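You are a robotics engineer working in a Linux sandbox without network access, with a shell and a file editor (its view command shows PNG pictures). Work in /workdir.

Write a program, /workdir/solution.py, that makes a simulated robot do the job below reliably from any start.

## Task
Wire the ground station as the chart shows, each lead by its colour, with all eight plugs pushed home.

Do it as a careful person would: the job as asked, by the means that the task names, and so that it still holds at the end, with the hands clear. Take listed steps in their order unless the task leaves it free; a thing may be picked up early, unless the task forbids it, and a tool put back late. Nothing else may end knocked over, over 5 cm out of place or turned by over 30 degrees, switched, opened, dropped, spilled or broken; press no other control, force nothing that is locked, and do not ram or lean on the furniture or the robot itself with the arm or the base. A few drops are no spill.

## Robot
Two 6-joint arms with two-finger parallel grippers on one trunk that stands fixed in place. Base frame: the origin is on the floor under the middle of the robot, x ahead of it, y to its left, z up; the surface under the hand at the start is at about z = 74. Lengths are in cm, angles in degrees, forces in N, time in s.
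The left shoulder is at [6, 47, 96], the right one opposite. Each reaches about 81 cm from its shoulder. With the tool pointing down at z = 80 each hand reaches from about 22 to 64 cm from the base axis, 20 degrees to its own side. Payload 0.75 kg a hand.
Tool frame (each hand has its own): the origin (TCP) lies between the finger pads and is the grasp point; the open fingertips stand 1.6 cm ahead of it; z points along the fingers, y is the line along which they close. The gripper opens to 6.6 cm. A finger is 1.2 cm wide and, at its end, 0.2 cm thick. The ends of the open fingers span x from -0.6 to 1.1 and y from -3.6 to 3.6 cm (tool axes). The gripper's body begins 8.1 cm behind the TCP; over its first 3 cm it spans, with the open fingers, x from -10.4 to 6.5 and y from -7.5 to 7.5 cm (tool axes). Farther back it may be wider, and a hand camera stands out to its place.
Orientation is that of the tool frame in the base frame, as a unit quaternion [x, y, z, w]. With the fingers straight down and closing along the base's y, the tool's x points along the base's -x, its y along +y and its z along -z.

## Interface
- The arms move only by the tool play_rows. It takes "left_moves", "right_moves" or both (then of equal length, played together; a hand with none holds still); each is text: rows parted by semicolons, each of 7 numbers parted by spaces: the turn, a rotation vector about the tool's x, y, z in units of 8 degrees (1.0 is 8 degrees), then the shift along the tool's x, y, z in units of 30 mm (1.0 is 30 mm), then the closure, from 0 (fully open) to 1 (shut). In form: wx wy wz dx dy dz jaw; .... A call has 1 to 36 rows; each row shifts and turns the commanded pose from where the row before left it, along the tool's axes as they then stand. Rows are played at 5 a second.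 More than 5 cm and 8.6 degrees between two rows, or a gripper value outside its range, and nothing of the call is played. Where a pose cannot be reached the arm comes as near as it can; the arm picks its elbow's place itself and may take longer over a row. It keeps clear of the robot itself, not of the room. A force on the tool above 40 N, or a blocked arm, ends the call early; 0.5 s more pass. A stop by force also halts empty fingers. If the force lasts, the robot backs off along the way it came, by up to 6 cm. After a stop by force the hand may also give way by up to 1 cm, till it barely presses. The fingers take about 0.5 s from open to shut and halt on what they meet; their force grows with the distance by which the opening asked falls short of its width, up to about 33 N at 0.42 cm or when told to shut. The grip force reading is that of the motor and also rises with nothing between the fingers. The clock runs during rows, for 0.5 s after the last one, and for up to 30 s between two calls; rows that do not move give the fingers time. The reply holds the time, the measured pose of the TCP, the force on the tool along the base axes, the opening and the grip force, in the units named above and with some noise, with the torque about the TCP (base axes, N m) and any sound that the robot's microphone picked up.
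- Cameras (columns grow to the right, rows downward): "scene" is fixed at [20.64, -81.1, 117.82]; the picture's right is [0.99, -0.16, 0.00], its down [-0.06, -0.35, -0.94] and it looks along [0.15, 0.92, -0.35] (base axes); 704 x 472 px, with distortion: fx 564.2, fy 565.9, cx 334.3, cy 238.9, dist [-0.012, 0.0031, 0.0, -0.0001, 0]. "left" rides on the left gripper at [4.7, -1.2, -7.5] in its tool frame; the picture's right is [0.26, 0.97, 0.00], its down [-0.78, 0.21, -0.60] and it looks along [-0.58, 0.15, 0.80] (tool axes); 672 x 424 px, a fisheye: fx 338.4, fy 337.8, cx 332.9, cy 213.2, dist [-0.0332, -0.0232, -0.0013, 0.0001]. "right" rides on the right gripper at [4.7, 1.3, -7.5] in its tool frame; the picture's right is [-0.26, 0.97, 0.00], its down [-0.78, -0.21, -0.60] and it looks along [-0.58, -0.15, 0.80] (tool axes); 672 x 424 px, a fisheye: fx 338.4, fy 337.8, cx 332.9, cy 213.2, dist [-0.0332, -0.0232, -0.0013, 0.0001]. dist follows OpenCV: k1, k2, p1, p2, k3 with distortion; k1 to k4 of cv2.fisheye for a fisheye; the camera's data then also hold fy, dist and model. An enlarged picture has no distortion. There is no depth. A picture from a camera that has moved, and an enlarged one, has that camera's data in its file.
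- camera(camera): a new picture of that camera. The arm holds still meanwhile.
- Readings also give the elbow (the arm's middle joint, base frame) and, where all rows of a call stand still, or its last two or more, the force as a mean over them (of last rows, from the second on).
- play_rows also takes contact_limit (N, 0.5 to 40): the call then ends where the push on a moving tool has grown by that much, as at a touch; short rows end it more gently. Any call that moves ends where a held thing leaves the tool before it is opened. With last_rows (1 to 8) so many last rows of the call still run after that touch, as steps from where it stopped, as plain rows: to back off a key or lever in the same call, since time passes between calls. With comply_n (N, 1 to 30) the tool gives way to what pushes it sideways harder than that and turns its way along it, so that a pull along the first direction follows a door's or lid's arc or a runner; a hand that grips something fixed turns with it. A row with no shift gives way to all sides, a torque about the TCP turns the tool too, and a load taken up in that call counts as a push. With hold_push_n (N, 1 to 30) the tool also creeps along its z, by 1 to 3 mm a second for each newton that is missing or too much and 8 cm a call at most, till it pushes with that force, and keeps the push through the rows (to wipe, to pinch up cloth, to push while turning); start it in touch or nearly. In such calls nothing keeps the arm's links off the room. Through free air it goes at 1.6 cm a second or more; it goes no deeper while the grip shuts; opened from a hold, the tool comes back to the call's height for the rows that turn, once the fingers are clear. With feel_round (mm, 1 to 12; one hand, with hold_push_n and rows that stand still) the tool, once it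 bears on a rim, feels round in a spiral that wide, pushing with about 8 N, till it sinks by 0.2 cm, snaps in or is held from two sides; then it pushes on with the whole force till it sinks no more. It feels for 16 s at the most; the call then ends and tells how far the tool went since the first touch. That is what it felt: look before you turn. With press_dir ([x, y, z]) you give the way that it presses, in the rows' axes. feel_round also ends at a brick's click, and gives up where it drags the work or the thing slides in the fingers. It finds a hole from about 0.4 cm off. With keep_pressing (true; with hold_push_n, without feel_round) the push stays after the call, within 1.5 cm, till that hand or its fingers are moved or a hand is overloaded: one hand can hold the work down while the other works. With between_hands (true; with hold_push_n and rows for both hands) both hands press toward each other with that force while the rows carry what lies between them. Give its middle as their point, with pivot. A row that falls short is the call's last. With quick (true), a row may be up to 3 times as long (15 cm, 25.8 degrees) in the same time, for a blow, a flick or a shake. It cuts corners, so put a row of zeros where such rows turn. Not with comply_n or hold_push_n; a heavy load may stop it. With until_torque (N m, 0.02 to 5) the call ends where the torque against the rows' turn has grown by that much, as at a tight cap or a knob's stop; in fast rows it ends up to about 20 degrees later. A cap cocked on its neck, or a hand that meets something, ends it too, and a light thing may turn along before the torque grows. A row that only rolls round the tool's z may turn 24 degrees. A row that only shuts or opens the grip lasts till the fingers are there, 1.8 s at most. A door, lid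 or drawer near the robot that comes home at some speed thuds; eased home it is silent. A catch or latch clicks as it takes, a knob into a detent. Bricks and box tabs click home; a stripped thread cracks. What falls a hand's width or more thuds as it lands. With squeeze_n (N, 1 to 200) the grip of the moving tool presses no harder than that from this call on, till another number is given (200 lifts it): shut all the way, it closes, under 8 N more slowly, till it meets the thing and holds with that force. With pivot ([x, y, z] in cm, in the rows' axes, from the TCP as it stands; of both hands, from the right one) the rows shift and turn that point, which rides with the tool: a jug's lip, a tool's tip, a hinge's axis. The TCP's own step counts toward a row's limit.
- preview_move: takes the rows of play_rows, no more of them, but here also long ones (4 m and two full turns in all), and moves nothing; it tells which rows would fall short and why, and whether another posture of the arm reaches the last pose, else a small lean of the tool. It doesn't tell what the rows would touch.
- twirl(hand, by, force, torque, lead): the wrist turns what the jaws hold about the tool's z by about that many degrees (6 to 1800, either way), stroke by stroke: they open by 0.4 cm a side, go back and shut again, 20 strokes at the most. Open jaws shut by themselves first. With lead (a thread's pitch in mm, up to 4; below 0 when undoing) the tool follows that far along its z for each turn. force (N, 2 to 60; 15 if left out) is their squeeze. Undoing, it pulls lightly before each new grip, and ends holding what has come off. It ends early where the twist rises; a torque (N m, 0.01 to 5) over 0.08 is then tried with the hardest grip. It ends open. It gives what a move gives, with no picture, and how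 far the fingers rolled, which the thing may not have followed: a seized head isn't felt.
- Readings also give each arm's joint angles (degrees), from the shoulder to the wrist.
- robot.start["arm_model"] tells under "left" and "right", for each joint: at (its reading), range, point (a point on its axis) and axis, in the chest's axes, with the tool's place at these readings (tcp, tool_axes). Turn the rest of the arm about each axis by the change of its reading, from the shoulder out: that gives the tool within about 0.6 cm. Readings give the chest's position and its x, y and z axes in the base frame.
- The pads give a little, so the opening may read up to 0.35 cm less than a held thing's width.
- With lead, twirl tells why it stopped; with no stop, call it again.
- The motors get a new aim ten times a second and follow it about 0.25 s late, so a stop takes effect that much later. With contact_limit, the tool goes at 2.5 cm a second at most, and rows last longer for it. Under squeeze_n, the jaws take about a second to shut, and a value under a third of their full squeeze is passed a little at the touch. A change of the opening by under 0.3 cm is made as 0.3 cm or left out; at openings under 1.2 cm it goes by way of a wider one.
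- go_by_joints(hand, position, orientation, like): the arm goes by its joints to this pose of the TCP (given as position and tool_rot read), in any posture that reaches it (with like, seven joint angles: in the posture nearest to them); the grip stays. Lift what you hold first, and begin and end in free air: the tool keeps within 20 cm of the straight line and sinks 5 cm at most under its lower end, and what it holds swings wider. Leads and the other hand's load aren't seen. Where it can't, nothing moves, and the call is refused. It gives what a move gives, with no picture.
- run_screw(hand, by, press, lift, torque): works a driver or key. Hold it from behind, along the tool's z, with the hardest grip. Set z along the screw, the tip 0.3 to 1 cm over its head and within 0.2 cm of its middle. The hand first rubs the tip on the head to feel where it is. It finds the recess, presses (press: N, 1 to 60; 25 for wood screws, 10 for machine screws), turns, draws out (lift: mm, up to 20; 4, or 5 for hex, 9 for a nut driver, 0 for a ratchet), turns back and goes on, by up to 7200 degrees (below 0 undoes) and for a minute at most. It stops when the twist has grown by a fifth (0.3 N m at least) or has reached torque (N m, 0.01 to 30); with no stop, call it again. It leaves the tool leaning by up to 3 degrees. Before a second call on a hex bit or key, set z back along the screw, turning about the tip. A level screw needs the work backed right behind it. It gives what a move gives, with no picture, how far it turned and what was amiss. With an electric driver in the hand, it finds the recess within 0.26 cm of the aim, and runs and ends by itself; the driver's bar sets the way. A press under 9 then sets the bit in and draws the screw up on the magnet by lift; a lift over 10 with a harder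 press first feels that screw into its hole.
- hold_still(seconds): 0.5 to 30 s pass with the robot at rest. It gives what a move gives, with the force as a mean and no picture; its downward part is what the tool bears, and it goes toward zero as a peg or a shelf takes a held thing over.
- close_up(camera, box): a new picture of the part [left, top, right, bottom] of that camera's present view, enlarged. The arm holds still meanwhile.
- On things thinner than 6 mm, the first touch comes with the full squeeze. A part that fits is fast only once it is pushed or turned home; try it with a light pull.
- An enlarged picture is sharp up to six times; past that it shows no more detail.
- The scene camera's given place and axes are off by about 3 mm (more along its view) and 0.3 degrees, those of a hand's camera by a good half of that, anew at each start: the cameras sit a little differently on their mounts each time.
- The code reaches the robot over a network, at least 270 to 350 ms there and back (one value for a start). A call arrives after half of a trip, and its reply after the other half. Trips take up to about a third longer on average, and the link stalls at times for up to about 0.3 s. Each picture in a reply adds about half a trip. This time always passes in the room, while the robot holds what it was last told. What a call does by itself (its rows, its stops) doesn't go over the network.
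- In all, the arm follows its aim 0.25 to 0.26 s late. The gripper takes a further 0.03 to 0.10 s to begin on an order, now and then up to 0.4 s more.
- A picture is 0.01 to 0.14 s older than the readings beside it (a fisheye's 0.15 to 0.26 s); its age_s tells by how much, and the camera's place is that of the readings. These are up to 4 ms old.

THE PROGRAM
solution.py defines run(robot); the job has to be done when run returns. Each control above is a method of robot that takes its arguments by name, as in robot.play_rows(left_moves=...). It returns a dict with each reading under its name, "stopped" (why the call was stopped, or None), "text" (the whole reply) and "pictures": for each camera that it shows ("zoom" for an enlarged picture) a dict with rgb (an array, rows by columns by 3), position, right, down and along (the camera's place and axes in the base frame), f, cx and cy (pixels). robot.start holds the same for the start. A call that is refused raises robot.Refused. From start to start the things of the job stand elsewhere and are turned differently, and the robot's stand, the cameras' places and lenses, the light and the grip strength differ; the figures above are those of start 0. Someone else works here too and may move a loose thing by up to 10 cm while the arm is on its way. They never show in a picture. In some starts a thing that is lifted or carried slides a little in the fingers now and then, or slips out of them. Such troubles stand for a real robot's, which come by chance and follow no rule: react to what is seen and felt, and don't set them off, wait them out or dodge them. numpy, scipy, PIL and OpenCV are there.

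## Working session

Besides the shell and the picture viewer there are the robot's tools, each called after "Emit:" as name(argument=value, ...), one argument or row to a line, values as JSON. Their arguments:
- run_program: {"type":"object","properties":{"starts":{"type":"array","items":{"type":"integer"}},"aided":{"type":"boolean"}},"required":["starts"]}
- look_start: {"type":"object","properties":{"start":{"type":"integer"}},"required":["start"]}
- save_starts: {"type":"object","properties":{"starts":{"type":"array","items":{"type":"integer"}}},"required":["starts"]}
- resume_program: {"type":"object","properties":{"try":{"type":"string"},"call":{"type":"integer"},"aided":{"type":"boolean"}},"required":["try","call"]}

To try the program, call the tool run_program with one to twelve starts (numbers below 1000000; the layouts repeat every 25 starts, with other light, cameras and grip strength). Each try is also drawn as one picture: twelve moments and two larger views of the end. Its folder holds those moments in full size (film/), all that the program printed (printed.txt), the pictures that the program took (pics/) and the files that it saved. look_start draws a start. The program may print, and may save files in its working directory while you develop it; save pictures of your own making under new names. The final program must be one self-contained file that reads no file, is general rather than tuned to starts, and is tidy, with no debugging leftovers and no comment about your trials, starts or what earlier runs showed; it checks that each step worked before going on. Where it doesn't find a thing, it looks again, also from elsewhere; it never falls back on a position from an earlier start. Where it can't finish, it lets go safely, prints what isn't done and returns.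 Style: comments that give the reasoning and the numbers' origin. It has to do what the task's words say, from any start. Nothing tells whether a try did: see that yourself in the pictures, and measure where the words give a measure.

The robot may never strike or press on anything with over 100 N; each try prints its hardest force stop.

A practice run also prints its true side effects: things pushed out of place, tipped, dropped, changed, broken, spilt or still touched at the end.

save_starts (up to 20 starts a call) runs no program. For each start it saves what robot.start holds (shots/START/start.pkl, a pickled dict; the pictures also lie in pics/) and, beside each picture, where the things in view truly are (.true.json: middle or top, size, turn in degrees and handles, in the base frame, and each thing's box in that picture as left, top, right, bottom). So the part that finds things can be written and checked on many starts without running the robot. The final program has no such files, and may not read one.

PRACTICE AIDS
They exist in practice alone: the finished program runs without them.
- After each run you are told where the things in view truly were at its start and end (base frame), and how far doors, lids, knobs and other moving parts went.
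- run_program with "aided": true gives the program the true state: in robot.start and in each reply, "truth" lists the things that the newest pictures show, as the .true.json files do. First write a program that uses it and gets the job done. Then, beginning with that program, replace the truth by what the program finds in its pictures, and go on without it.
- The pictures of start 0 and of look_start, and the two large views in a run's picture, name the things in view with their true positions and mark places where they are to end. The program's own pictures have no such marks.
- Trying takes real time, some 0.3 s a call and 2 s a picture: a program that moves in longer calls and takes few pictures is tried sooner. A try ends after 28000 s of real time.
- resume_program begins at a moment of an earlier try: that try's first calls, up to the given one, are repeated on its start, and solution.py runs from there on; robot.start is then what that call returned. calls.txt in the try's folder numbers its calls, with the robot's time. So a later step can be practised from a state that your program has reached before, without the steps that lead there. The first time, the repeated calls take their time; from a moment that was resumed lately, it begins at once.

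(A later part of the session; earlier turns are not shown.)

```bash
cd /workdir; sed -n 831,1300p solution.py
```

```text
                self.command, self.lag = self.read, np.zeros(3)

    # ------------------------------------------------------------ looking
    def fingers(self, opening):
        """Both fingers as convex bodies in the camera's frame."""
        return [place(inverse(self.mount), (FINGER + [0, opening / 2, 0]) * [1, side, 1]) for side in (1, -1)]

    def look(self, blockers=(), close_on=None):
        """A view from the hand's camera; with close_on (points in the station's frame), enlarged round them."""
        self.doubt = self.doubt + self.DRIFT
        to_camera = inverse(self.camera)
        blockers = self.fingers(self.opening) + [place(to_camera, body) for body in blockers]
        if close_on is None:
            view = View(self.ask(self.robot.camera, camera=self.side)["pictures"][self.side], blockers)
            self.gain = view.gain
            return view
        px, size = self.lens.pixels(place(to_camera, close_on)), np.array(self.lens.rgb.shape[1::-1])
        # A box of 112 pixels is the sixfold enlargement, beyond which no more detail comes.
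        half = np.clip(np.ptp(px, axis=0).max() / 2 + 15, 56, 150)
        middle = np.clip((px.min(0) + px.max(0)) / 2, half, size - half)
        box = [int(value) for value in (*(middle - half), *(middle + half))]
        return View(self.ask(self.robot.close_up, camera=self.side, box=box)["pictures"]["zoom"], blockers, self.gain)


# ---------------------------------------------------------------- grips, room and cords
# Costs are on one scale: 1 is a small drawback, RELAY is the trouble of laying a plug elsewhere first, BURIAL that of
# getting one out from under a seated cord, and CRAMPED that of a grip for which the fingers have to push things aside.
RELAY, BURIAL, CRAMPED = 12, 20, 30

# A grip: by how much the fingers lean toward the pin, where along the body the TCP is, its cost, and whether the hand
# is turned about. A plug can be pushed home only if the fingers lean forward, which keeps the gripper off the boxes,
# and if the tips stay behind the body's front. The other grips just move a plug that lies awkwardly.
Grip = namedtuple("Grip", "tilt along cost turn", defaults=(0,))
PLUGGING_GRIPS = [Grip(25, -0.3, 0), Grip(15, -0.6, 0.5), Grip(35, -0.35, 1)]
GRIPS = PLUGGING_GRIPS + [Grip(0, 0.3, 2), Grip(-25, 0.6, 4), Grip(0, -0.3, 5, 180)]

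# What the hands keep out of, as pairs of corners: the board, the aerials and chart behind, and the boxes.
STATION_BOXES = [([BOARD_X[0], BOARD_Y[0], -9], [BOARD_X[1], BOARD_Y[1], BOARD_Z]),
                 ([4, BOARD_Y[0], 0], [30, BOARD_Y[1], 11]),
                 *(([0, box.right, 0], [BOX_DEPTH, box.left, box.top]) for box in BOXES)]

# How far apart each lead's sockets are. The lead with the widest span has the least slack.
SPAN = {colour: abs(SOCKETS[a] - SOCKETS[b]) for colour, (a, b) in WIRING.items()}
TAUT = frozenset(WIRING[max(SPAN, key=SPAN.get)])

# The two sockets of the lead whose cord passes before a socket; none passes the outermost ones.
PASSING = {socket: frozenset(ends) for socket, ends in product(SOCKETS, WIRING.values())
           if min(map(SOCKETS.get, ends)) < SOCKETS[socket] < max(map(SOCKETS.get, ends))}

# A plug in plain view matches its stencil by 0.75 to 1; a knot of cord or a patch of shade by 0.6 at most.
SURE, POSSIBLE = 0.68, 0.45

Plug = namedtuple("Plug", "colour pose score")
Seat = namedtuple("Seat", "pose arm grip")
# A step takes a plug from the table, or from the socket source, either into a socket or to a spot on the table.
Step = namedtuple("Step", "cost plug arm grip socket spot source hoist", defaults=(None, None, None, False))


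def backed(tool, distance):
    return tool @ frame(shift=[0, 0, -distance])


def pointing(tilt):
    """The tool's axes with the fingers down and leaning forward by tilt."""
    return turned("y", 180 - tilt)


@cache
def hand_on_plug(grip):
    """The tool's pose in the frame of a lying plug, with the fingertips on the table beside its body."""
    axes = turned("z", grip.turn) @ pointing(grip.tilt)
    return frame(axes, [grip.along, 0, -BODY_WIDE - (FINGER[:2] @ axes.T)[:, 2].min()])


def lean_of(plug):
    """The pitch and roll with which a hand should follow a loose plug. A slight lean is within the fit's noise, and
    the pads square up a slight roll; with more than this the gripper would come too near the table."""
    _, pitch, roll = Rotation.from_matrix(plug[:3, :3]).as_euler("ZYX", degrees=True)
    lean = np.array([pitch, (roll + 45) % 90 - 45])
    return np.clip(lean, [-10, -20], 20) * (np.abs(lean) > [8, 15])


def in_socket(socket, gap=0.0, roll=0.0):
    """A plug's pose on a socket's axis, with this gap between its body and the face."""
    return frame(turned("x", roll), socket_centre(socket) - [BODY_LONG + gap, 0, 0])


def plug_box(socket):
    """The room that a seated plug takes up, with its boot and the stiff first bit of cord."""
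    return socket_centre(socket) - [4.5, 0.8, 0.8], socket_centre(socket) + 0.8


@cache
def gripper_sweep(grip):
    """Points of the gripper, 3 cm open, on its way down to a plug, in the plug's frame. The extent of its body is
    that of the robot's description."""
    finger = np.vstack([np.linspace(a, b, 8) for a, b in combinations(FINGER, 2)]) + [0, 1.5, 0]
    body = grid(np.linspace(-10.4, 6.5, 10), np.linspace(-7.5, 7.5, 9), [-8.1])
    gripper = np.vstack([finger, finger * [1, -1, 1], body])
    return np.vstack([place(backed(hand_on_plug(grip), back), gripper) for back in (0, 2, 4)])


def clearance(points, boxes):
    """How far these points stay from the boxes, up to 1 cm; below 0 by as much as they reach into one."""
    low, high = np.array(boxes).transpose(1, 0, 2)[:, :, None]
    points = points[((points > low.min(0) - 1) & (points < high.max(0) + 1)).all(1)]
    beyond = np.maximum(low - points, points - high)
    return (np.linalg.norm(np.maximum(beyond, 0), axis=-1) + np.minimum(beyond.max(-1), 0)).min(initial=1.0)


def hits_station(pose, grip):
    """Whether this grip on a lying plug would be more than a brush with the station, which the soft arm allows."""
    return clearance(place(pose, gripper_sweep(grip)), STATION_BOXES) < -0.6


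def cord_between(a, b):
    """Where a cord will run, seen from above, in steps of 1 cm. It is stiff enough to leave both plugs straight
    backward, so it is taken as the Bezier curve that does so and has its length."""
    t = np.linspace(0, 1, 41)[:, None]
    for bulge in range(30, 0, -2):
        p, q = place(a, [[-BODY_LONG - BOOT - back, 0, 0] for back in (0, bulge)])[:, :2]
        r, s = place(b, [[-BODY_LONG - BOOT - back, 0, 0] for back in (bulge, 0)])[:, :2]
        points = (1 - t) ** 3 * p + 3 * (1 - t) ** 2 * t * q + 3 * (1 - t) * t ** 2 * r + t ** 3 * s
        run = np.cumsum(np.linalg.norm(np.diff(points, axis=0, prepend=points[:1]), axis=1))
        if run[-1] < CORD_LENGTH:
            break
    return np.stack([np.interp(np.arange(CORD_LENGTH), run, part) for part in points.T], 1)


def side_of(plug, pose):
    """Whether a pose is to the left of a plug and of the cord that runs straight back from it."""
    return (pose[:3, 3] - plug[:3, 3]) @ plug[:3, 1] > 0


def cover(pose, plug, end):
    """From 0 to 1, how surely a plug's half of its cord comes between fingers that take another plug at this pose.
    The open fingers need 1.8 cm to each side; the farther along the cord, the less well its course is known."""
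    run = np.arange(CORD_LENGTH / 2, dtype=int)
    cord = cord_between(plug, shifted(plug, -30) if end is None else end)[run]
    local = place(inverse(pose), np.column_stack([cord, 0 * run]))[:, :2]
    distance = np.linalg.norm(local - np.clip(local, [-3, 0], [1, 0]), axis=1)
    return (ramp(distance, 3.2 + 0.12 * run, 1.8 + 0.04 * run) * np.interp(run, [10, 18], [1, 0.6])).max()


def hindrance(pose, socket, end):
    """From 0 to 1, how much a plug in this socket, with its cord running to the pose end, bars a lying plug."""
    room = clearance(place(pose, gripper_sweep(PLUGGING_GRIPS[0])), [plug_box(socket)])
    return max(cover(pose, in_socket(socket), end), ramp(room, 1.0, 0.3))


def under_taut_cord(pose):
    """What is added to that where the taut lead is in at both ends. Its cord then runs low, some 11 cm before the
    face, and has no slack to give when it is caught; it also sweeps over the table on its way there."""
    low, high = sorted(SOCKETS[socket] for socket in TAUT)
    return (low - 5 < pose[1, 3] < high + 5) * (0.15 + 0.25 * ramp(pose[0, 3], -9, -13))


def in_sight(view, camera, places):
    """At which of these places a plug would be wholly in view, and ten pixels wide or more."""
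    local = place(inverse(camera), places[:, None] + grid([-2.5, 0, 2], [-1.5, 1.5], [0]))
    return view.shows(local).all(1) & (np.linalg.norm(local[:, 0], axis=1) < min(44, 2 * camera[2, 3]))


def posture_cost(arm, *tools):
    """A stretched arm aims and pushes badly, a straight wrist whirls, and the last joint ends at 175 degrees."""
    postures = [arm.posture(tool) for tool in tools]
    spare, room, bend, *_ = np.min(postures, 0)
    if spare < 0 or room < 0 or max(abs(posture.roll) for posture in postures) > 165:
        return np.inf
    return 12 * ramp(spare, 4, 0) ** 2 + 4 * ramp(room, 2, 0) + 4 * ramp(bend, 16, 6) + (40 if bend < 5 else 0)


def roll_for(arm, socket, tool_on_plug):
    """The pins are round, so a hand may reach farther by rolling a plug toward its own shoulder.
    Gives the cost of the best roll, and that roll."""
    def cost(roll):
        return abs(roll) / 6 + posture_cost(arm, *(in_socket(socket, gap, roll) @ tool_on_plug for gap in (0, 4)))
    return min((cost(roll), roll) for roll in -arm.sign * np.arange(0, 26, 2.5))


@cache
def socket_cost(arm, grip, socket):
    return roll_for(arm, socket, hand_on_plug(grip))[0]


def cheapest(steps):
    return min(filter(None, steps), key=lambda step: step.cost, default=None)


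# ---------------------------------------------------------------- what to do next
class Bench:
    """What is known of the leads, and which step is the best one from there."""

    def __init__(self, arms):
        self.arms, self.loose, self.seated = arms, [], {}
        self.failures, self.relays, self.hoists, self.refusals = Counter(), Counter(), Counter(), Counter()
        # How much of each cell is not bare table. What hasn't been seen counts as if a cord lay every 5 cm.
        self.clutter = np.full(np.round((TableMap.HIGH - TableMap.LOW) / TableMap.CELL).astype(int), 0.08, np.float32)

    def free_sockets(self, colour):
        return [socket for socket in WIRING[colour] if socket not in self.seated]

    def other_end(self, plug):
        loose = [other.pose for other in self.loose if other.colour == plug.colour and other is not plug]
        seated = [self.seated[socket].pose for socket in WIRING[plug.colour] if socket in self.seated]
        return next(iter(loose + seated), None)

    def mistrust(self, aim, arm, grip):
        """After a failure another grip is tried first, and after some more the other arm."""
        return 3 * self.failures[aim, arm, grip] + 2 * sum(self.failures[aim, arm, other] for other in GRIPS)

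    def grip_cost(self, arm, pose, grip):
        """The cost of taking or leaving a lying plug so; infinite where it can't be done."""
        tool = pose @ hand_on_plug(grip)
        cost = grip.cost + posture_cost(arm, tool, backed(tool, 7))
        if cost == np.inf:
            return cost
        room = clearance(place(pose, gripper_sweep(grip)), STATION_BOXES + [plug_box(socket) for socket in self.seated])
        if room < 0 and hits_station(pose, grip):
            return np.inf
        return cost + 6 * ramp(room, 0.8, 0.1) + CRAMPED * (room < 0.1)

    def blocker(self, pose, grip):
        """The socket, if any, whose plug leaves the fingers no room to take a lying plug so."""
        sweep = place(pose, gripper_sweep(grip))
        return next((socket for socket in self.seated if clearance(sweep, [plug_box(socket)]) < 0.05), None)

    def curtained(self, socket, filled):
        """A socket that has twice refused its plug is taken to have the passing lead's cord drawn across its mouth."""
        return self.refusals[socket] >= 2 and socket in PASSING and PASSING[socket] <= set(filled)

    def obstacle(self, step):
        """The socket, if any, whose plug has to come out before this step."""
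        if step.source:
            return None
        if self.refusals[step.socket] == 2 and self.curtained(step.socket, self.seated):
            self.refusals[step.socket] += 1  # so that the lead makes way only once
            return min(PASSING[step.socket], key=lambda end: abs(SOCKETS[end] - SOCKETS[step.socket]))
        return self.blocker(step.plug.pose, step.grip)

    def within_reach(self):
        return [plug for plug in self.loose
                if any(self.grip_cost(arm, plug.pose, grip) < np.inf for grip, arm in product(GRIPS, self.arms))]

    def direct_steps(self, plug):
        """For each socket that it can go straight into, the best way to take a plug there."""
        steps = []
        for arm, grip in product(self.arms, PLUGGING_GRIPS):
            sockets = [socket for socket in self.free_sockets(plug.colour) if socket_cost(arm, grip, socket) < np.inf]
            if sockets and (taking := self.grip_cost(arm, plug.pose, grip)) < np.inf:
                for socket in sockets:
                    cost = taking + socket_cost(arm, grip, socket) + self.mistrust(socket, arm, grip)
                    steps.append(Step(cost, plug, arm, grip, socket))
        return {step.socket: step for step in sorted(steps, key=lambda step: -step.cost)}

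    def best_order(self, plugs):
        """Seated cords arch over the table, and a plug under one can't be taken out, so all orders of seating these
        plugs are weighed. Gives the best one's cost, its first plug, the direct step for that if there is one, and
        how much each plug is barred before and after that step."""
        direct = [self.direct_steps(plug) for plug in plugs]

        def loose_end(colour, left):
            return min((k for k in left if plugs[k].colour == colour), default=None)

        @cache
        def barred_by(k, socket, end, both_in):
            far_end = in_socket(MATE[socket]) if both_in else None if end is None else plugs[end].pose
            return hindrance(plugs[k].pose, socket, far_end)

        def barred(k, filled, left):
            return (TAUT <= filled) * under_taut_cord(plugs[k].pose) + sum(
                barred_by(k, socket, loose_end(COLOUR_OF[socket], left), MATE[socket] in filled) for socket in filled)

        @cache
        def step_cost(k, socket, end):
            cost = min(direct[k][socket].cost if socket in direct[k] else np.inf, RELAY)
            if end is not None:
                # Ends that change sides put a loop into the cord, and from two thirds of its length on it drags.
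                aside = plugs[k].pose[1, 3] - plugs[end].pose[1, 3]
                cost += 3 * (aside * (SOCKETS[socket] - SOCKETS[MATE[socket]]) < 0)
                cost += 0.5 * max(0, apart(in_socket(socket), plugs[end].pose) - 26)
            return cost

        @cache
        def rest(filled, left):
            # A lead with one end in lies less surely than one with both.
            half_done = 0.3 * sum(MATE[socket] not in filled for socket in filled)
            return min(((half_done + BURIAL * (barred(k, filled, left) + self.curtained(socket, filled))
                         + step_cost(k, socket, loose_end(plugs[k].colour, left - {k}))
                         + rest(filled | {socket}, left - {k})[0], k, socket)
                        for k in left for socket in WIRING[plugs[k].colour] if socket not in filled),
                       default=(0, None, None))

        filled, left = frozenset(self.seated), frozenset(range(len(plugs)))
        cost, first, socket = rest(filled, left)
        before = [barred(k, filled, left) for k in range(len(plugs))]
        after = [0 if k == first else barred(k, filled | {socket}, left - {first}) for k in range(len(plugs))]
        return cost, first, direct[first].get(socket), before, after

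    def crowding(self, x, y):
        """The cost of a place for what lies within 2.5 cm round it; a single cord there costs about 3."""
        row, column = (([x, y] - TableMap.LOW) / TableMap.CELL).astype(int)
        return 40 * self.clutter[row - 25:row + 25, column - 22:column + 23].mean()

    def spots(self, plug, arm, grip, within):
        """The places at which this arm could leave the plug, as (cost, pose), best first. It is left pointing at the
        station, unless the grip leans backward and can only turn it half the way."""
        others, end = [other for other in self.loose if other is not plug], self.other_end(plug)
        spots = []
        for x, y, yaw in grid(np.arange(-21, -6, 2), np.arange(-30, 30, 1.5), [0] if grip.tilt >= 0 else [-80, 80]):
            spot = lying(x, y, yaw)
            cost = self.crowding(x, y) + posture_cost(arm, spot @ hand_on_plug(grip)) + 0.05 * apart(spot, plug.pose)
            cost += RELAY * ramp(min((apart(spot, other.pose) for other in others), default=np.inf), 6, 2)
            # The farther from the sockets, the less sure is where the cords will come to lie.
            cost += 0.3 * max(0, -11 - x)
            # A cord that is laid across another is dragged along when that one is spread out to its sockets.
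            # One that is laid across its own other end drags that along at once.
            crossed = [other for other in others if side_of(other.pose, plug.pose) != side_of(other.pose, spot)]
            cost += sum(RELAY if other.colour == plug.colour else SPAN[other.colour] / 4 for other in crossed)
            # The cord has to reach, with its bends.
            span = 0 if end is None else apart(spot, end)
            if cost < np.inf and 4 < apart(spot, plug.pose) < within and span < CORD_LENGTH - 7:
                spots.append((cost + 0.5 * max(0, span - 24), spot))
        return sorted(spots, key=lambda spot: spot[0])

    def best_relay(self, plug, arm, grip, cost=0.0, within=np.inf):
        """The step that leaves a plug where the rest of the job goes best; its cost includes that of the rest."""
        others, end = [other for other in self.loose if other is not plug and other.score > SURE], self.other_end(plug)

        def step_to(spot_cost, spot):
            spot_cost += self.grip_cost(arm, spot, grip) + 6 * sum(cover(other.pose, spot, end) for other in others)
            if spot_cost >= 2 * CRAMPED:
                return None
            rest = self.best_order(others + [plug._replace(pose=spot)])[0]
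            return Step(cost + spot_cost + rest, plug, arm, grip, spot=spot)

        # First places a plug's length apart are weighed, then all round the best of them.
        spots, coarse = self.spots(plug, arm, grip, within), []
        for spot_cost, spot in spots:
            if len(coarse) < 30 and all(apart(spot, other) > 3.5 for _, other in coarse):
                coarse.append((spot_cost, spot))
        best = cheapest(starmap(step_to, coarse))
        return best and cheapest(step_to(spot_cost, spot) for spot_cost, spot in spots if apart(spot, best.spot) < 3.5)

    def relay(self, plug, cost=0.0):
        """The best way, with either arm, to lay a loose plug elsewhere."""
        steps = []
        for arm in self.arms:
            taking, grip = min((self.grip_cost(arm, plug.pose, grip) + self.mistrust(plug.colour, arm, grip), grip)
                               for grip in GRIPS)
            if taking < np.inf:
                steps.append(self.best_relay(plug, arm, grip, cost + taking))
        return cheapest(steps)

    def vacate(self, socket):
        """The step that pulls a seated plug and lays it on the table."""
        seat = self.seated.pop(socket)
        step = self.best_relay(Plug(COLOUR_OF[socket], seat.pose, 1), seat.arm, seat.grip)
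        self.seated[socket] = seat
        return step and step._replace(source=socket)

    def fetch_lost(self, most):
        """A plug that isn't within reach on the table lies or hangs elsewhere. Its own cord is the handle to it,
        unless that has been tried most times already."""
        for colour, sockets in WIRING.items():
            loose = [plug for plug in self.within_reach() if plug.colour == colour]
            seated = self.seated.keys() & sockets
            if len(loose) + len(seated) == 1 and self.hoists[colour] < most:
                self.hoists[colour] += 1
                if step := self.relay(*loose) if loose else self.vacate(*seated):
                    return step._replace(hoist=True)
        return None

    def choose(self):
        """The first step of the best order, or one that first takes a plug out of harm's way, if that pays."""
        plugs = self.within_reach()
        if not plugs:
            return None
        plugs = [plug for plug in plugs if plug.score > SURE] or [max(plugs, key=lambda plug: plug.score)]
        total, first, direct, before, after = self.best_order(plugs)
        threatened = [k for k in range(len(plugs)) if after[k] > before[k] + 0.25]
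        if direct and direct.cost < RELAY and not threatened:
            return direct
        # Each carry may hook cords into each other, so it has to pay, and a second one of the same lead more so.
        relay = cheapest(self.relay(plugs[k], BURIAL * before[k] + 2 + 4 * self.relays[plugs[k].colour])
                         for k in (first, *threatened))
        return relay if not direct or relay and relay.cost < total + max(0, direct.cost - RELAY) else direct


# ---------------------------------------------------------------- the job
class Job:
    """Carries the steps out, with one arm at a time while the other waits aside."""
    # The 1.4 cm body reads 1.3 between the yielding pads; less is a miss, more is a cord or the body's diagonal.
    NARROW, WIDE = 1.1, 1.5
    # A seated plug's gap to the face is seen to about 0.06 cm; one that hasn't snapped in stands off by 0.35 or more.
    HOME_GAP = 0.2
    # A pin whose tip is this far behind the face has got past the socket's rim.
    ENTERED = 0.25
    # Where a loose plug may be looked for.
    PLACES = grid(np.arange(-26, -1, 2), np.arange(-40, 41, 2), [BODY_WIDE])

    def __init__(self, robot):
        self.robot = robot
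        station = self.find_station()
        self.arms = [Arm(robot, side, station) for side in ("right", "left")]
        self.bench = Bench(self.arms)
        # The arm at work, its step, and the pose of the plug in its hand (in the tool's frame).
        self.arm, self.step, self.held = None, None, None
        # The force that is read while the arm runs freely, and how many steps in a row have failed.
        self.friction, self.misses = np.zeros(3), 0
        # Poses at which a plug is likely, and those at which one was seen but none could be taken.
        self.hints, self.duds = [], []
        # Sockets whose plug has yet to be looked at, one whose plug has to make way, and cords met over each colour.
        self.unchecked, self.in_the_way, self.snags = set(), None, Counter()
        # Poses from which a hand overlooks the table and the station, each with the places that it shows.
        poses = [frame(pointing(0), at) for at in grid([-24, -19, -14, -10], np.arange(-30, 31, 6), [24])]
        self.lookouts = [(arm, pose, in_sight(arm.lens, pose @ arm.mount, self.PLACES))
                         for arm, pose in product(self.arms, poses)
                         if arm.posture(pose).spare > 0 and arm.posture(pose).bend > 10]

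    def park(self, arm):
        """High up on its own side, a hand is clear of the leads and of the other arm."""
        arm.move(arm.base @ frame(pointing(0), [30, 36 * arm.sign, TABLE_Z + 26]), step=2.8)

    def use(self, arm):
        if arm is not self.arm:
            self.park(next(other for other in self.arms if other is not arm))
            self.arm = arm

    # ------------------------------------------------------------ finding the station
    def station_pictures(self):
        yield self.robot.start["pictures"]["scene"]
        for camera in ("scene", "right", "left"):
            yield self.robot.camera(camera=camera)["pictures"][camera]

    def find_station(self):
        """The station's pose in the base frame, from the first picture that matches it over a good part."""
        for picture in self.station_pictures():
            view, camera = View(picture), pose_of_camera(picture)
            prior = inverse(camera) @ search_station(view, camera)
            if view.fisheye is None:
                # Here the doubt is the search's grid; for a hand's camera it is the hand's own pose.
                fit = fit_station(view, prior, spread(1.5, 1.5, 0.5, 0.3, 0.3, 3), np.zeros(3))
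            else:
                fit = fit_station(view, prior, spread(1, 1, 1, 4, 4, 4), inverse(prior)[:3, 3])
            station, (count, share) = camera @ fit.pose, matched(fit)
            if count >= 60 and share > 0.5:
                return frame(turned("z", heading(station)), [*station[:2, 3], TABLE_Z])
        raise Failed("the station is not to be seen")

    def orient(self, blockers=()):
        """Take a whole picture and put the arm's readings right by the station in it. That takes a third of a
        ring and as much of the board; with less in view the arm goes on by what it has learnt so far."""
        arm, blockers = self.arm, list(blockers)
        for socket, seat in self.bench.seated.items():
            blockers += plug_cloud(COLOUR_OF[socket], seat.pose)
        view = arm.look(blockers)
        doubt = arm.doubt
        # A poor match may mean that the arm is farther off than was thought.
        for more_doubt, share in ((0, 0.75), (arm.FAULTS / 8, 0.6)):
            arm.doubt = doubt + more_doubt
            fit = fit_station(view, inverse(arm.camera), arm.pose_doubt, arm.pose[:3, 3])
            rings, board = matched(fit, "ring"), matched(fit, "board")
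            if min(rings[0], board[0]) >= 12 and rings[1] > share and surprise(fit.step, arm.pose_doubt) < 25:
                arm.learn(fit)
                return view
        arm.doubt = doubt
        return view

    def take_bearings(self):
```

```bash
cd /workdir; sed -n 1301,1783p solution.py
```

```text
        """An arm is first put right from high up, where its camera sees most of the sockets."""
        arm, sockets = self.arm, np.array([socket_centre(socket) for socket in SOCKETS])
        poses = [pose for owner, pose, _ in self.lookouts if owner is arm]
        poses.sort(key=lambda pose: -arm.lens.shows(place(inverse(pose @ arm.mount), sockets), 0.1).sum())
        for pose in poses[:5]:
            if not arm.oriented:
                arm.move(pose, step=2.8, opening=OPEN)
                self.orient()

    def find_socket(self, view, socket, plug):
        """Put the arm's readings right by what shows of a socket, past a plug at this pose, in an enlarged view.
        Tells whether the socket was made out."""
        arm, edges = self.arm, socket_outline(socket, True)
        view.blockers += plug_cloud(COLOUR_OF[socket], inverse(arm.camera) @ plug)
        fit = fit_outline(view, inverse(arm.camera), lambda _: edges, arm.pose_doubt, (0.3, 0.2, 0.12, 0.06, 0.06),
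                          arm.pose[:3, 3], margin=0.006)
        count, share = matched(fit)
        found = count >= 8 and share > 0.6 and surprise(fit.step, arm.pose_doubt) < 40
        if found:
            arm.learn(fit)
        return found

    # ------------------------------------------------------------ finding plugs
    def spot_plugs(self):
        """Bring the list of loose plugs up to date with what the hand sees of the table."""
        view, bench = self.orient(), self.bench
        table = TableMap(view, self.arm.camera)
        bench.clutter[table.seen] = 1 - likeness(table.rgb, "green")[table.seen]
        plugs = []
        for colour in filter(bench.free_sockets, WIRING):
            known = [plug for plug in bench.loose if plug.colour == colour]
            found = []
            for score, pose in table.plugs(colour):
                # A find gains by being where a plug was seen before, and loses by each try that came to nothing.
                score += 0.2 * any(plug.score > SURE and apart(plug.pose, pose) < 1.5 for plug in known)
                found.append(Plug(colour, pose, score - 0.15 * sum(apart(dud, pose) < 1.5 for dud in self.duds)))
            # One that this view doesn't show is still where it was, unless a better one has turned up.
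            unseen = [plug._replace(score=min(plug.score, SURE + 0.01)) for plug in known
                      if not in_sight(view, self.arm.camera, plug.pose[None, :3, 3])[0]]
            kept = []
            for plug in sorted(found + unseen, key=lambda plug: -plug.score):
                if plug.score > POSSIBLE and all(apart(plug.pose, other.pose) > 2 for other in kept):
                    kept.append(plug)
            plugs += kept[:len(bench.free_sockets(colour))]
        bench.loose = sorted(plugs, key=lambda plug: plug.pose[1, 3])

    def search(self):
        """Look over the table till no plug is missing, each time from where most is to be gained. Plugs are
        likeliest in a strip along the station and near the hints, and unlikely where a view has been."""
        x, y, _ = self.PLACES.T
        chance = 0.1 + np.exp(-0.5 * ((x + 8) / 5) ** 2) * (np.abs(y) < 31)
        for hint in self.hints:
            chance += 15 * np.exp(-0.5 * (np.linalg.norm(self.PLACES - hint[:3, 3], axis=1) / 3) ** 2)
        lookouts = list(self.lookouts)
        for views in range(16):
            found = sum(plug.score > SURE for plug in self.bench.loose)
            if found + len(self.bench.seated) == len(SOCKETS):
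                self.hints = []
                break
            # Six views cover the table. What is hidden then may come to light as the other plugs are moved.
            if found and views >= 6:
                break
            gains = [chance[seen].sum() * (1.3 if arm is self.arm else 1) for arm, _, seen in lookouts]
            arm, pose, seen = lookouts.pop(np.argmax(gains))
            chance[seen] *= 0.1
            self.use(arm)
            arm.move(pose, step=2.8, opening=OPEN)
            self.spot_plugs()

    def forget(self, colour):
        """A lead that is handled moves at both ends, so these have to be looked for anew."""
        self.hints += [plug.pose for plug in self.bench.loose if plug.colour == colour]
        self.bench.loose = [plug for plug in self.bench.loose if plug.colour != colour]

    def cord_across(self, view, colour, pose):
        """The socket whose cord, in this enlarged view, runs over a lying plug or hangs between the fingers."""
        seated, to_camera = self.bench.seated, inverse(self.arm.camera)
        parts = plug_cloud(colour, to_camera @ pose)

        def areas(cord, along, across, height):
            """How many square cm of a zone round the plug have this cord's colour, on the plug and off it."""
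            zone = place(pose, grid(np.arange(*along, 0.1), np.arange(-across, across, 0.1), [height]))
            zone = place(to_camera, zone[zone[:, 0] < -1.2])  # any nearer, the station's own colours would count
            zone = zone[view.shows(zone)]
            if not len(zone):
                return 0.0, 0.0
            # The sheen on a black plug is as colourless as a white cord, but darker.
            rgb = view.sample(view.pixels(zone))
            area = 0.01 * (likeness(rgb, cord) > 0.5) * (cord != "white" or rgb[:, 1] > 150)
            # The pin and the blurred outline pass for black or white, so they count on neither side.
            on_plug = np.any([covered(zone, part, -0.012) for part in parts[:2]], 0)
            return area[on_plug].sum(), area[~np.any([covered(zone, part, 0.012) for part in parts], 0)].sum()

        for socket in sorted(seated, key=lambda socket: abs(SOCKETS[socket] - pose[1, 3])):
            over, beside = areas(COLOUR_OF[socket], (-2.3, 1.4), 2, BODY_WIDE)
            if COLOUR_OF[socket] == colour:
                # The plug's own cord doesn't show against it, only where it goes on ahead.
                over = areas(colour, (1.4, 3), 1.4, 0)[1]
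            # A cm of cord takes up 0.4 square cm. Over 14 cm from the face all cords lie flat.
            end = in_socket(MATE[socket]) if MATE[socket] in seated else None
            if over > 0.2 or beside > 0.7 and pose[0, 3] > -14 and hindrance(pose, socket, end) > 0.2:
                return socket
        return None

    # ------------------------------------------------------------ taking and leaving plugs
    def holding(self):
        return self.held is not None and self.NARROW < self.arm.opening < self.WIDE

    def hand(self):
        """The tool's pose in the plug's frame for this step's grip, with the plug midway between the pads."""
        return hand_on_plug(self.step.grip) @ frame(shift=[0, -self.arm.middle, 0])

    def aim_at(self, colour, pose, opening):
        """Bring the open fingers over a plug that is within a few mm of this pose. Gives the enlarged view
        from there and the plug's pose as it shows in that."""
        arm = self.arm
        arm.move(backed(pose @ self.hand(), 3), step=0.7, opening=opening)
        view = arm.look(close_on=np.vstack(plug_cloud(colour, pose)[:3]))
        prior, reaches = inverse(arm.camera) @ pose, (0.5, 0.3, 0.2, 0.1, 0.06)
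        fit, share = fit_plug(view, colour, prior, spread(0.4, 0.4, 0.15, 5, 3, 4), reaches=reaches)
        if share < 0.6 and not self.step.source:
            # The stiff cord may hold a loose plug's tail up, or twist it onto an edge.
            starts = [[0, 0, 0.2, roll, pitch, 0] for roll, pitch in ((-25, 0), (25, 0), (45, 0), (0, 15), (0, -15))]
            propped, its_share = fit_plug(view, colour, prior, spread(0.5, 0.4, 0.2, 30, 12, 5), starts, reaches)
            if its_share > max(0.5, share + 0.1) and any(lean_of(arm.camera @ propped.pose)):
                fit, share = propped, its_share
        return view, arm.camera @ fit.pose if share > 0.35 else pose

    def grasp(self, pose, seen):
        """Close the fingers on a plug, with the roll and pitch of pose and the place and heading of seen."""
        arm, hand = self.arm, self.hand()
        tool = frame(turned("z", heading(seen) - heading(pose)) @ pose[:3, :3], seen[:3, 3]) @ hand
        # Aimed a little low, the soft arm rests the fingertips lightly on the table.
        arm.move(backed(tool, 1), shifted(tool, z=-0.15), step=0.5, free=False)
        held, self.friction = inverse(arm.pose) @ seen, arm.force
        if apart(arm.pose, tool) > 1.2:
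            raise Failed("the hand does not get to the plug")
        arm.set_opening(0)
        # The pads leave the plug only its place in their plane, and its pitch.
        pitch = turn_between(inverse(hand), held)[1]
        self.held = frame(hand[:3, :3].T @ turned("y", pitch), [held[0, 3], arm.middle, held[2, 3]])

    def approach(self, plug):
        """Look again from just above a plug, as it may have been moved. Gives its pose, and whether its heading
        is in doubt: one that is propped on cords looks turned another way from each side."""
        bench, grip = self.bench, self.step.grip
        self.arm.move(backed(plug.pose @ hand_on_plug(grip), 7), step=2.5, opening=4.0)
        self.spot_plugs()
        near = [other.pose for other in bench.loose if other.colour == plug.colour and apart(other.pose, plug.pose) < 2]
        askew = bool(near) and abs(heading(inverse(near[0]) @ plug.pose)) > 25
        if not near or askew and self.misses < 2:
            self.hints.append(plug.pose)
            if self.misses >= 2:
                self.duds.append(plug.pose)
            raise Failed("the plug is not where it was seen")
        pose = lying(*near[0][:2, 3], heading(plug.pose)) if askew else near[0]
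        if bench.blocker(pose, grip) or hits_station(pose, grip):
            raise Failed("the fingers have no room")
        return pose, askew

    def pick(self, plug):
        arm, bench, grip = self.arm, self.bench, self.step.grip
        pose, askew = self.approach(plug)
        view, seen = self.aim_at(plug.colour, pose, 5.0 if askew else 3.0)
        # A seated cord in the way is twice dodged by drawing the plug aside; then that lead has to make way.
        snag = self.cord_across(view, plug.colour, seen)
        self.snags[plug.colour] += bool(snag)
        if snag and (self.snags[plug.colour] == 3 or snag in TAUT and TAUT <= bench.seated.keys()):
            self.in_the_way = snag
            raise Failed("a cord stays over the plug")
        # The hand leans with a plug that doesn't lie flat; rolled, it stays higher by what its lower finger sinks.
        pitch, roll = lean_of(seen)
        leaning = pose @ frame(turned("YX", [pitch, roll]))
        if bench.grip_cost(arm, leaning, grip) < CRAMPED:
            self.grasp(leaning, shifted(seen, z=1.5 * abs(np.radians(roll))))
        else:
            self.grasp(pose, seen)
        if arm.opening < self.NARROW:
            self.duds.append(pose)
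            raise Failed("the fingers missed the plug")
        self.forget(plug.colour)
        if askew or not self.holding() or snag and self.snags[plug.colour] < 5:
            # A cord that is caught between the fingers springs back once they have drawn the plug aside and opened.
            relay = bench.best_relay(plug._replace(pose=pose), arm, grip, within=7)
            arm.move(shifted(arm.pose, z=1.5), step=0.6)
            self.lay_down(relay.spot if relay else shifted(pose, x=-4), 1.5)
            raise Failed("the plug had to be drawn clear first")
        # Up to above the seated plugs, and back from them.
        arm.move(shifted(arm.pose, z=1.5), shifted(arm.pose, x=min(0, -9 - plug.pose[0, 3]), z=6.5), step=1.2)

    def unplug(self, plug, socket):
        arm = self.arm
        arm.move(backed(plug.pose @ hand_on_plug(self.step.grip), 6), step=2.0, opening=4.0)
        self.orient()
        self.grasp(plug.pose, self.aim_at(plug.colour, plug.pose, 3.0)[1])
        del self.bench.seated[socket]
        self.unchecked.discard(socket)
        self.forget(plug.colour)
        if arm.opening < self.NARROW:
            raise Failed("the socket is empty")
        self.pull_out(socket)
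        arm.move(shifted(arm.pose, x=-2, z=2.5), step=1.2)
        # This pop was meant.
        del arm.sounds["pop"]

    def hoist(self, spot):
        """Lift the held plug by its cord's length, which draws the other one to a clear place under the hand, some
        12 cm beside the spot. The hand points forward, so that the arm reaches that high and the cord hangs from
        the boot without a kink."""
        def cost(top):
            x, y, _ = top[:3, 3]
            return posture_cost(self.arm, top) + self.bench.crowding(x - 4, y) + 0.3 * abs(abs(y - spot[1, 3]) - 12)

        top = min((frame(pointing(60), at) for at in grid([-8, -12, -16], np.arange(-30, 31, 2), [CORD_LENGTH + 3])),
                  key=cost)
        self.arm.move(top, step=1.2)
        self.hints.append(lying(*top[:2, 3], 0))
        # Lowered backward, the hanging plug comes to lie with its pin toward the station.
        self.arm.move(shifted(top, x=-10, z=-16), step=1.2)

    def lay_down(self, spot, height=6.5):
        tool = spot @ inverse(self.held)
        # A plug that sits high between the pads leaves the fingertips to meet the table first.
        tool = shifted(tool, z=max(0, -place(tool, FINGER[:2])[:, 2].min()))
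        self.arm.move(shifted(tool, z=height), step=min(1.5, height / 2))
        self.arm.move(shifted(tool, z=1), shifted(tool, z=0.05), step=0.5, free=False)
        self.hints.append(spot)
        self.let_go()
        self.withdraw()

    def let_go(self):
        """Open no wider than the next socket's plug allows. A plug left in a socket is seated only once checked."""
        arm = self.arm
        if socket := self.socket_entered():
            self.bench.seated[socket] = Seat(in_socket(socket, 0, self.turn_at(socket)[0]), arm, self.step.grip)
            self.unchecked.add(socket)
        self.held = None
        arm.set_opening(np.clip(arm.opening + 1, 2.4, OPEN))
        arm.move(backed(arm.pose, 3.5), step=1.0)

    def withdraw(self):
        self.arm.move(shifted(backed(self.arm.pose, 3), x=-1, z=3), step=1.5)

    # ------------------------------------------------------------ plugging in
    def tip(self, socket):
        """The held plug's tip, from the middle of the socket's mouth."""
        length = BODY_LONG + PINS[COLOUR_OF[socket]].length
        return place(self.arm.pose @ self.held, [length, 0, 0]) - socket_centre(socket)

    def turn_at(self, socket, roll=0.0):
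        """By how much the held plug is turned from standing square in the socket."""
        return turn_between(in_socket(socket, 0, roll), self.arm.pose @ self.held)

    def tool_at(self, socket, tip, roll, trim=(0, 0, 0)):
        """The tool's pose that puts the held plug's tip there; trim turns the plug about its tip."""
        pin = PINS[COLOUR_OF[socket]].length
        plug = nudged(in_socket(socket, pin, roll), [0, 0, 0, *trim], np.array([BODY_LONG + pin, 0, 0]))
        return shifted(plug, *tip) @ inverse(self.held)

    def socket_entered(self):
        """The socket in which the held plug's pin is, if any."""
        if self.held is not None and self.arm.opening > self.NARROW:
            for socket in WIRING[self.step.plug.colour]:
                if self.tip(socket)[0] > self.ENTERED and np.linalg.norm(self.tip(socket)[1:]) < 1:
                    return socket
        return None

    def roll_at(self, socket):
        """The roll with which the plug, as it now sits in the hand, can be pushed home."""
        cost, roll = roll_for(self.arm, socket, inverse(self.held))
        leading_edge = place(in_socket(socket, 0, roll) @ inverse(self.held), np.linspace(FINGER[1], FINGER[2], 20))
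        if cost == np.inf or clearance(leading_edge, STATION_BOXES) < 0.05:
            raise Failed("the plug sits badly in the fingers")
        return roll

    def sight(self, socket):
        """From one enlarged picture, the plug's pose in the hand and the hand's place before the socket; the
        camera's own faults drop out between the two. Tells whether the socket was made out."""
        arm, colour = self.arm, COLOUR_OF[socket]
        if not self.holding():
            raise Failed("the plug has left the fingers")
        plug, ring = plug_cloud(colour, arm.pose @ self.held)[:3], disc(0, RING) + socket_centre(socket)
        view, prior = arm.look(close_on=np.vstack([*plug, ring])), inverse(arm.mount) @ self.held
        # It may have slid or swivelled between the pads: mostly by a little, else by a lot.
        starts = grid([0, -0.4, 0.4], [0], [0, -0.3, 0.3], [0], [0], [0])
        fit, share = fit_plug(view, colour, prior, spread(0.4, 0.2, 0.4, 1, 6, 1.5), starts)
        if share < 0.45:
            starts = grid([0, -0.7, 0.7], [0], [0, -0.5, 0.5], [0], [0, -15, 15], [0])
            wider, its_share = fit_plug(view, colour, prior, spread(0.7, 0.2, 0.5, 1, 15, 1.5), starts)
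            if its_share > share + 0.08:
                fit, share = wider, its_share
        if share > 0.3:
            self.held = arm.mount @ fit.pose
            arm.middle = self.held[1, 3]
        return self.find_socket(view, socket, arm.pose @ self.held)

    def enter(self, socket):
        """Creep up to the mouth; tells whether the tip came to it within the 1.3 mm that its chamfer takes up."""
        for _ in range(8):
            tip = self.tip(socket)
            if tip[0] > -0.12:
                return np.linalg.norm(tip[1:]) < 0.13
            self.arm.creep(np.array([0.2, *np.clip(-0.8 * tip[1:], -0.12, 0.12), 0, 0, 0]))
        return False

    def strain(self, socket, roll, way):
        """Push (way 1) or pull (-1) the held plug along the socket's axis, keeping it square, with ever more force
        up to the 30 N that a push fit may need. Yields the force and the tip's place after each step."""
        arm, trim, extra = self.arm, np.zeros(3), np.zeros(3)
        for force in range(2, 31, 2):
            # The force is read with the friction of the running joints on top; at 40 N the robot would stop.
            wanted, before = self.friction * [way, way, 1] - [way * force, 0, 0], self.tip(socket)
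            if np.linalg.norm(wanted) > 38:
                return
            # Once the pin is inside, the socket knows best where it belongs.
            inside = before[0] > 0.3
            aim = before if inside else [max(before[0], 0.1), 0, 0]
            arm.press(self.tool_at(socket, aim, roll, trim), extra + [way * force, 0, 0], way)
            tip, turn = self.tip(socket), self.turn_at(socket, roll)
            # Half of what is amiss in the plug's turn, and in the force while it stands, is made up for next time.
            trim = np.clip(trim - 0.5 * turn, -1.5, 1.5)
            if tip[0] > 0.3 and abs(tip[0] - before[0]) < 0.06:
                extra = np.clip(extra + 0.5 * (arm.force - wanted), -10, 10)
            yield force, tip

    def push(self, socket, roll):
        """Tells whether the plug snapped home, or at least went all the way."""
        arm, snaps, self.friction, enough = self.arm, self.arm.sounds["snap"], self.arm.force, np.inf
        with suppress(Failed):
            for force, tip in self.strain(socket, roll, 1):
                if arm.sounds["snap"] > snaps:
                    # The snap comes up to 2 mm before the end, and the soft arm goes that far with 6 N more.
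                    # A stop by force would now draw the plug out again, so that is kept well away from.
                    enough = min(enough, force + 6 * (np.linalg.norm(arm.force) < 33))
                # A pin that has found its hole slides in under a few N.
                on_rim, slipped_off = force >= 6 and tip[0] < 0.2, np.abs(tip[1:]).max() > 0.4
                if force >= enough or on_rim or slipped_off:
                    break
        # Take the load off, or the arm would spring forward as the fingers open.
        arm.press(arm.pose, np.zeros(3))
        return arm.sounds["snap"] > snaps or self.tip(socket)[0] > PINS[COLOUR_OF[socket]].length - 0.15

    def pull_out(self, socket):
        pulls = self.strain(socket, self.turn_at(socket)[0], -1)
        while self.tip(socket)[0] > self.ENTERED:
            if next(pulls, None) is None:
                self.arm.press(self.arm.pose, np.zeros(3), -1)
                raise Failed("the plug sticks in the socket")
        self.arm.move(shifted(self.arm.pose, x=-2.5), step=0.5)

    def insert(self, socket):
        arm, roll = self.arm, self.roll_at(socket)
        # Down from above the seated cords, then straight on; from 2 cm away the plug doesn't hide the hole.
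        arm.move(*(self.tool_at(socket, tip, roll) for tip in ([-5, 0, 3], [-3.5, 0, 0], [-2, 0, 0])), step=1.5)
        self.orient(plug_cloud(COLOUR_OF[socket], arm.pose @ self.held))
        sighted = self.sight(socket)
        for _ in range(5):
            # Each try comes from behind, so that all joints already run the way they will have to.
            roll = self.roll_at(socket)
            arm.move(*(self.tool_at(socket, [x, 0, 0], roll) for x in (-2.3, -0.8)), step=0.4)
            sighted |= self.sight(socket)
            if not sighted:
                arm.doubt, arm.oriented = arm.doubt + arm.FAULTS / 4, False
                break
            # A pin that is more than a degree or two out of square jams.
            if np.abs(self.turn_at(socket, roll)[1:]).max() > 1.5 or not self.enter(socket):
                continue
            if self.push(socket, roll):
                self.let_go()
                return
            self.pull_out(socket)
        self.bench.refusals[socket] += 1
        raise Failed("the plug does not go in" if sighted else "the socket is not where it should be")

    def check(self, socket):
        """Look at a seated plug from close by, in doubt twice. If it isn't home, gives the step that puts it right."""
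        colour, seat, shifts = COLOUR_OF[socket], self.bench.seated[socket], []
        self.use(seat.arm)
        # One that has come loose stands off the face and droops.
        starts = [[-gap, 0, -0.03 * droop, 0, -droop, 0]
                  for gap, droop in ((0, 0), (0.35, 0), (0.7, 5), (0.7, 12), (1.1, 12), (1.1, 25))]
        for back in (6, 4):
            seat.arm.move(backed(seat.pose @ hand_on_plug(seat.grip), back), step=2.0, opening=4.0)
            self.orient()
            view = seat.arm.look(close_on=np.vstack(plug_cloud(colour, seat.pose)[:2]))
            self.find_socket(view, socket, seat.pose)
            prior = inverse(seat.arm.camera) @ seat.pose
            fit, share = fit_plug(view, colour, prior, spread(0.6, 0.1, 0.2, 5, 8, 3), starts)
            if share > 0.3:
                shifts.append(fit.step[:3])
                if -np.mean(shifts, 0)[0] < self.HOME_GAP:
                    return None
        pose = shifted(seat.pose, *shifts[-1]) if shifts else seat.pose
        return Step(0, Plug(colour, pose, 1), seat.arm, seat.grip, socket, source=socket)

    # ------------------------------------------------------------ the loop
    def next_step(self):
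        """What to do now; None when all is done, or nothing more can be."""
        bench = self.bench
        # Work on one plug may have loosened others, so all are looked at again after a pop and at the end.
        if sum(arm.sounds.pop("pop", 0) for arm in self.arms) or len(bench.seated) == len(SOCKETS):
            self.unchecked = set(bench.seated)
        while self.unchecked:
            nearest = min(self.unchecked, key=lambda socket: abs(SOCKETS[socket] - self.arm.pose[1, 3]))
            if step := self.check(nearest):
                return step
            self.unchecked.remove(nearest)
        self.search()
        blocking, self.in_the_way = self.in_the_way, None
        # A lost plug is fetched before more cords can come down on it; if that doesn't help, when all else is done.
        step = blocking and bench.vacate(blocking) or bench.fetch_lost(2) or bench.choose() or bench.fetch_lost(8)
        blocking = step and bench.obstacle(step)
        return blocking and bench.vacate(blocking) or step

    def carry_out(self, step):
        self.use(step.arm)
        self.take_bearings()
        if step.source:
            self.unplug(step.plug, step.source)
        else:
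            self.pick(step.plug)
        if step.hoist:
            self.hoist(step.spot)
        if step.socket:
            self.insert(step.socket)
        else:
            self.bench.relays[step.plug.colour] += 1
            self.lay_down(step.spot)

    def put_back(self):
        """Lay the held plug where it came from, so that its cord lies as it did; elsewhere if that keeps failing."""
        arm, step, relay = self.arm, self.step, None
        arm.move(shifted(arm.pose, x=min(0, -8 - arm.pose[0, 3])), step=0.8)
        if step.source or self.misses > 1:
            relay = self.bench.best_relay(step.plug._replace(pose=arm.pose @ self.held), arm, step.grip)
        x, y, _ = step.plug.pose[:3, 3]
        self.lay_down(relay.spot if relay else lying(-9 if step.source else x, y, heading(step.plug.pose)))

    def recover(self):
        """Leave whatever is in the hand on the table, or at worst where it is, and get the hand clear."""
        arm = self.arm
        for attempt in range(4):
            with suppress(Failed):
                if self.holding() and attempt < 2 and not self.socket_entered():
                    self.put_back()
                elif self.held is not None or arm.pose[2, 3] < 7:
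                    self.hints.append(shifted(arm.pose, z=BODY_WIDE - arm.pose[2, 3]))
                    self.let_go()
                    self.withdraw()
                return

    def run(self):
        """Do the job and give the sockets that are left undone. Eight steps do it where nothing is in the way."""
        for _ in range(70):
            try:
                self.step = None
                self.step = self.next_step()
                if self.step is None:
                    break
                self.carry_out(self.step)
                self.misses = 0
            except Failed:
                self.misses += 1
                if step := self.step:
                    self.bench.failures[step.socket or step.plug.colour, step.arm, step.grip] += 1
                if self.arm:
                    self.recover()
            if self.arm:
                self.arm.unwind()
        for arm in self.arms:
            with suppress(Failed):
                self.park(arm)
        return [socket for socket in SOCKETS if socket not in self.bench.seated or socket in self.unchecked]


def run(robot):
    try:
        undone = Job(robot).run()
    except Failed as reason:
        print(f"Nothing was wired: {reason}.")
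        return
    for socket in undone:
        print(f"Not done: the {COLOUR_OF[socket]} plug is not home in {socket}.")
```

```bash
cd /workdir; ls runs/036_start1016 runs/036_start1016/film; head -5 runs/036_start1016/calls.txt; grep -n -i "stop" runs/036_start10*/calls.txt | head -30; cat dev/pick.py; cat dev/wrapper.py; cat dev/story.sh
```

```text
runs/036_start1016:
calls.txt
film
film.png
pics
printed.txt
solution.py

runs/036_start1016/film:
00_0s.png
01_65s.png
02_122s.png
03_206s.png
04_328s.png
05_511s.png
06_714s.png
07_940s.png
08_1168s.png
09_1445s.png
10_1785s.png
11_2142s.png
1 3.5 s play_rows
2 6.2 s play_rows
3 6.8 s camera
4 24.3 s play_rows
5 28.2 s play_rows
import sys,glob,os,cv2,numpy as np
d=glob.glob('/workdir/runs/'+sys.argv[1])[0];ns=[int(a) for a in sys.argv[2].split(',')];w=int(sys.argv[3]) if sys.argv[3:] else 500;cols=int(sys.argv[4]) if sys.argv[4:] else 3
have=sorted(int(os.path.basename(f)[:-4]) for f in glob.glob(d+'/ov/*.jpg'))
ims=[]
for n in ns:
    n=max([h for h in have if h<=n]);i=cv2.imread(f'{d}/ov/{n:03d}.jpg');h=int(w*0.66);s=min(w/i.shape[1],h/i.shape[0]);i=cv2.resize(i,None,fx=s,fy=s,interpolation=cv2.INTER_AREA)
    o=np.zeros((h,w,3),np.uint8);o[:i.shape[0],:i.shape[1]]=i[:h,:w];cv2.putText(o,str(n),(4,18),0,0.6,(255,255,255),2);ims.append(o)
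while len(ims)%cols:ims.append(0*ims[0])
if os.path.exists('/workdir/pics/a.png'):os.remove('/workdir/pics/a.png')
cv2.imwrite('/workdir/pics/a.png',np.vstack([np.hstack(ims[k:k+cols]) for k in range(0,len(ims),cols)]))
import sys; sys.path.insert(0,'/workdir/dev')
import dbg
def run(robot): dbg.run(robot)
#!/bin/bash
grep -E "=====|FAILED|SNAG|HOIST|RETRY|END|UNWIND|Error|heard: (pop|thud)|stopped" /workdir/runs/$1/log.txt | sed -E 's/===== //; s/  +/ /g; s/FAILED the /F:/; s/RECEIVER/RX/; s/RECORDER/REC/; s/MONITOR/MON/; s/POWER OUT/P/; s/right /R/; s/left /L/; s/TEXT //; s/heard: //; s/stopped in row.*(force|blocked).*/STOP \1/; s/plug is not where it was seen/moved/; s/plug had to be drawn clear first/drag/; s/(0\.[0-9][0-9])[0-9]*/\1/g; s/([0-9]\.[0-9][0-9])[0-9]+/\1/g' | cut -c1-60 | tr '\n' ';'; echo
```

```bash
cd /workdir; cat > dev/lastzoom.py <<'E'
import sys, glob, cv2, numpy as np
rows=[]
for run in sys.argv[1:]:
    fs=sorted(glob.glob(f'/workdir/runs/{run}/pics/*zoom*.png'), key=lambda f:int(f.split('/')[-1].split('_')[0]))[-8:]
    ims=[cv2.resize(cv2.imread(f),(220,220),interpolation=cv2.INTER_AREA) for f in fs]
    rows.append(np.hstack(ims))
cv2.imwrite('/workdir/pics/a.png',np.vstack(rows))
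E
python dev/lastzoom.py 036_start1016 036_start1021 036_start1019 036_start1020
```

```text
(no output)
```

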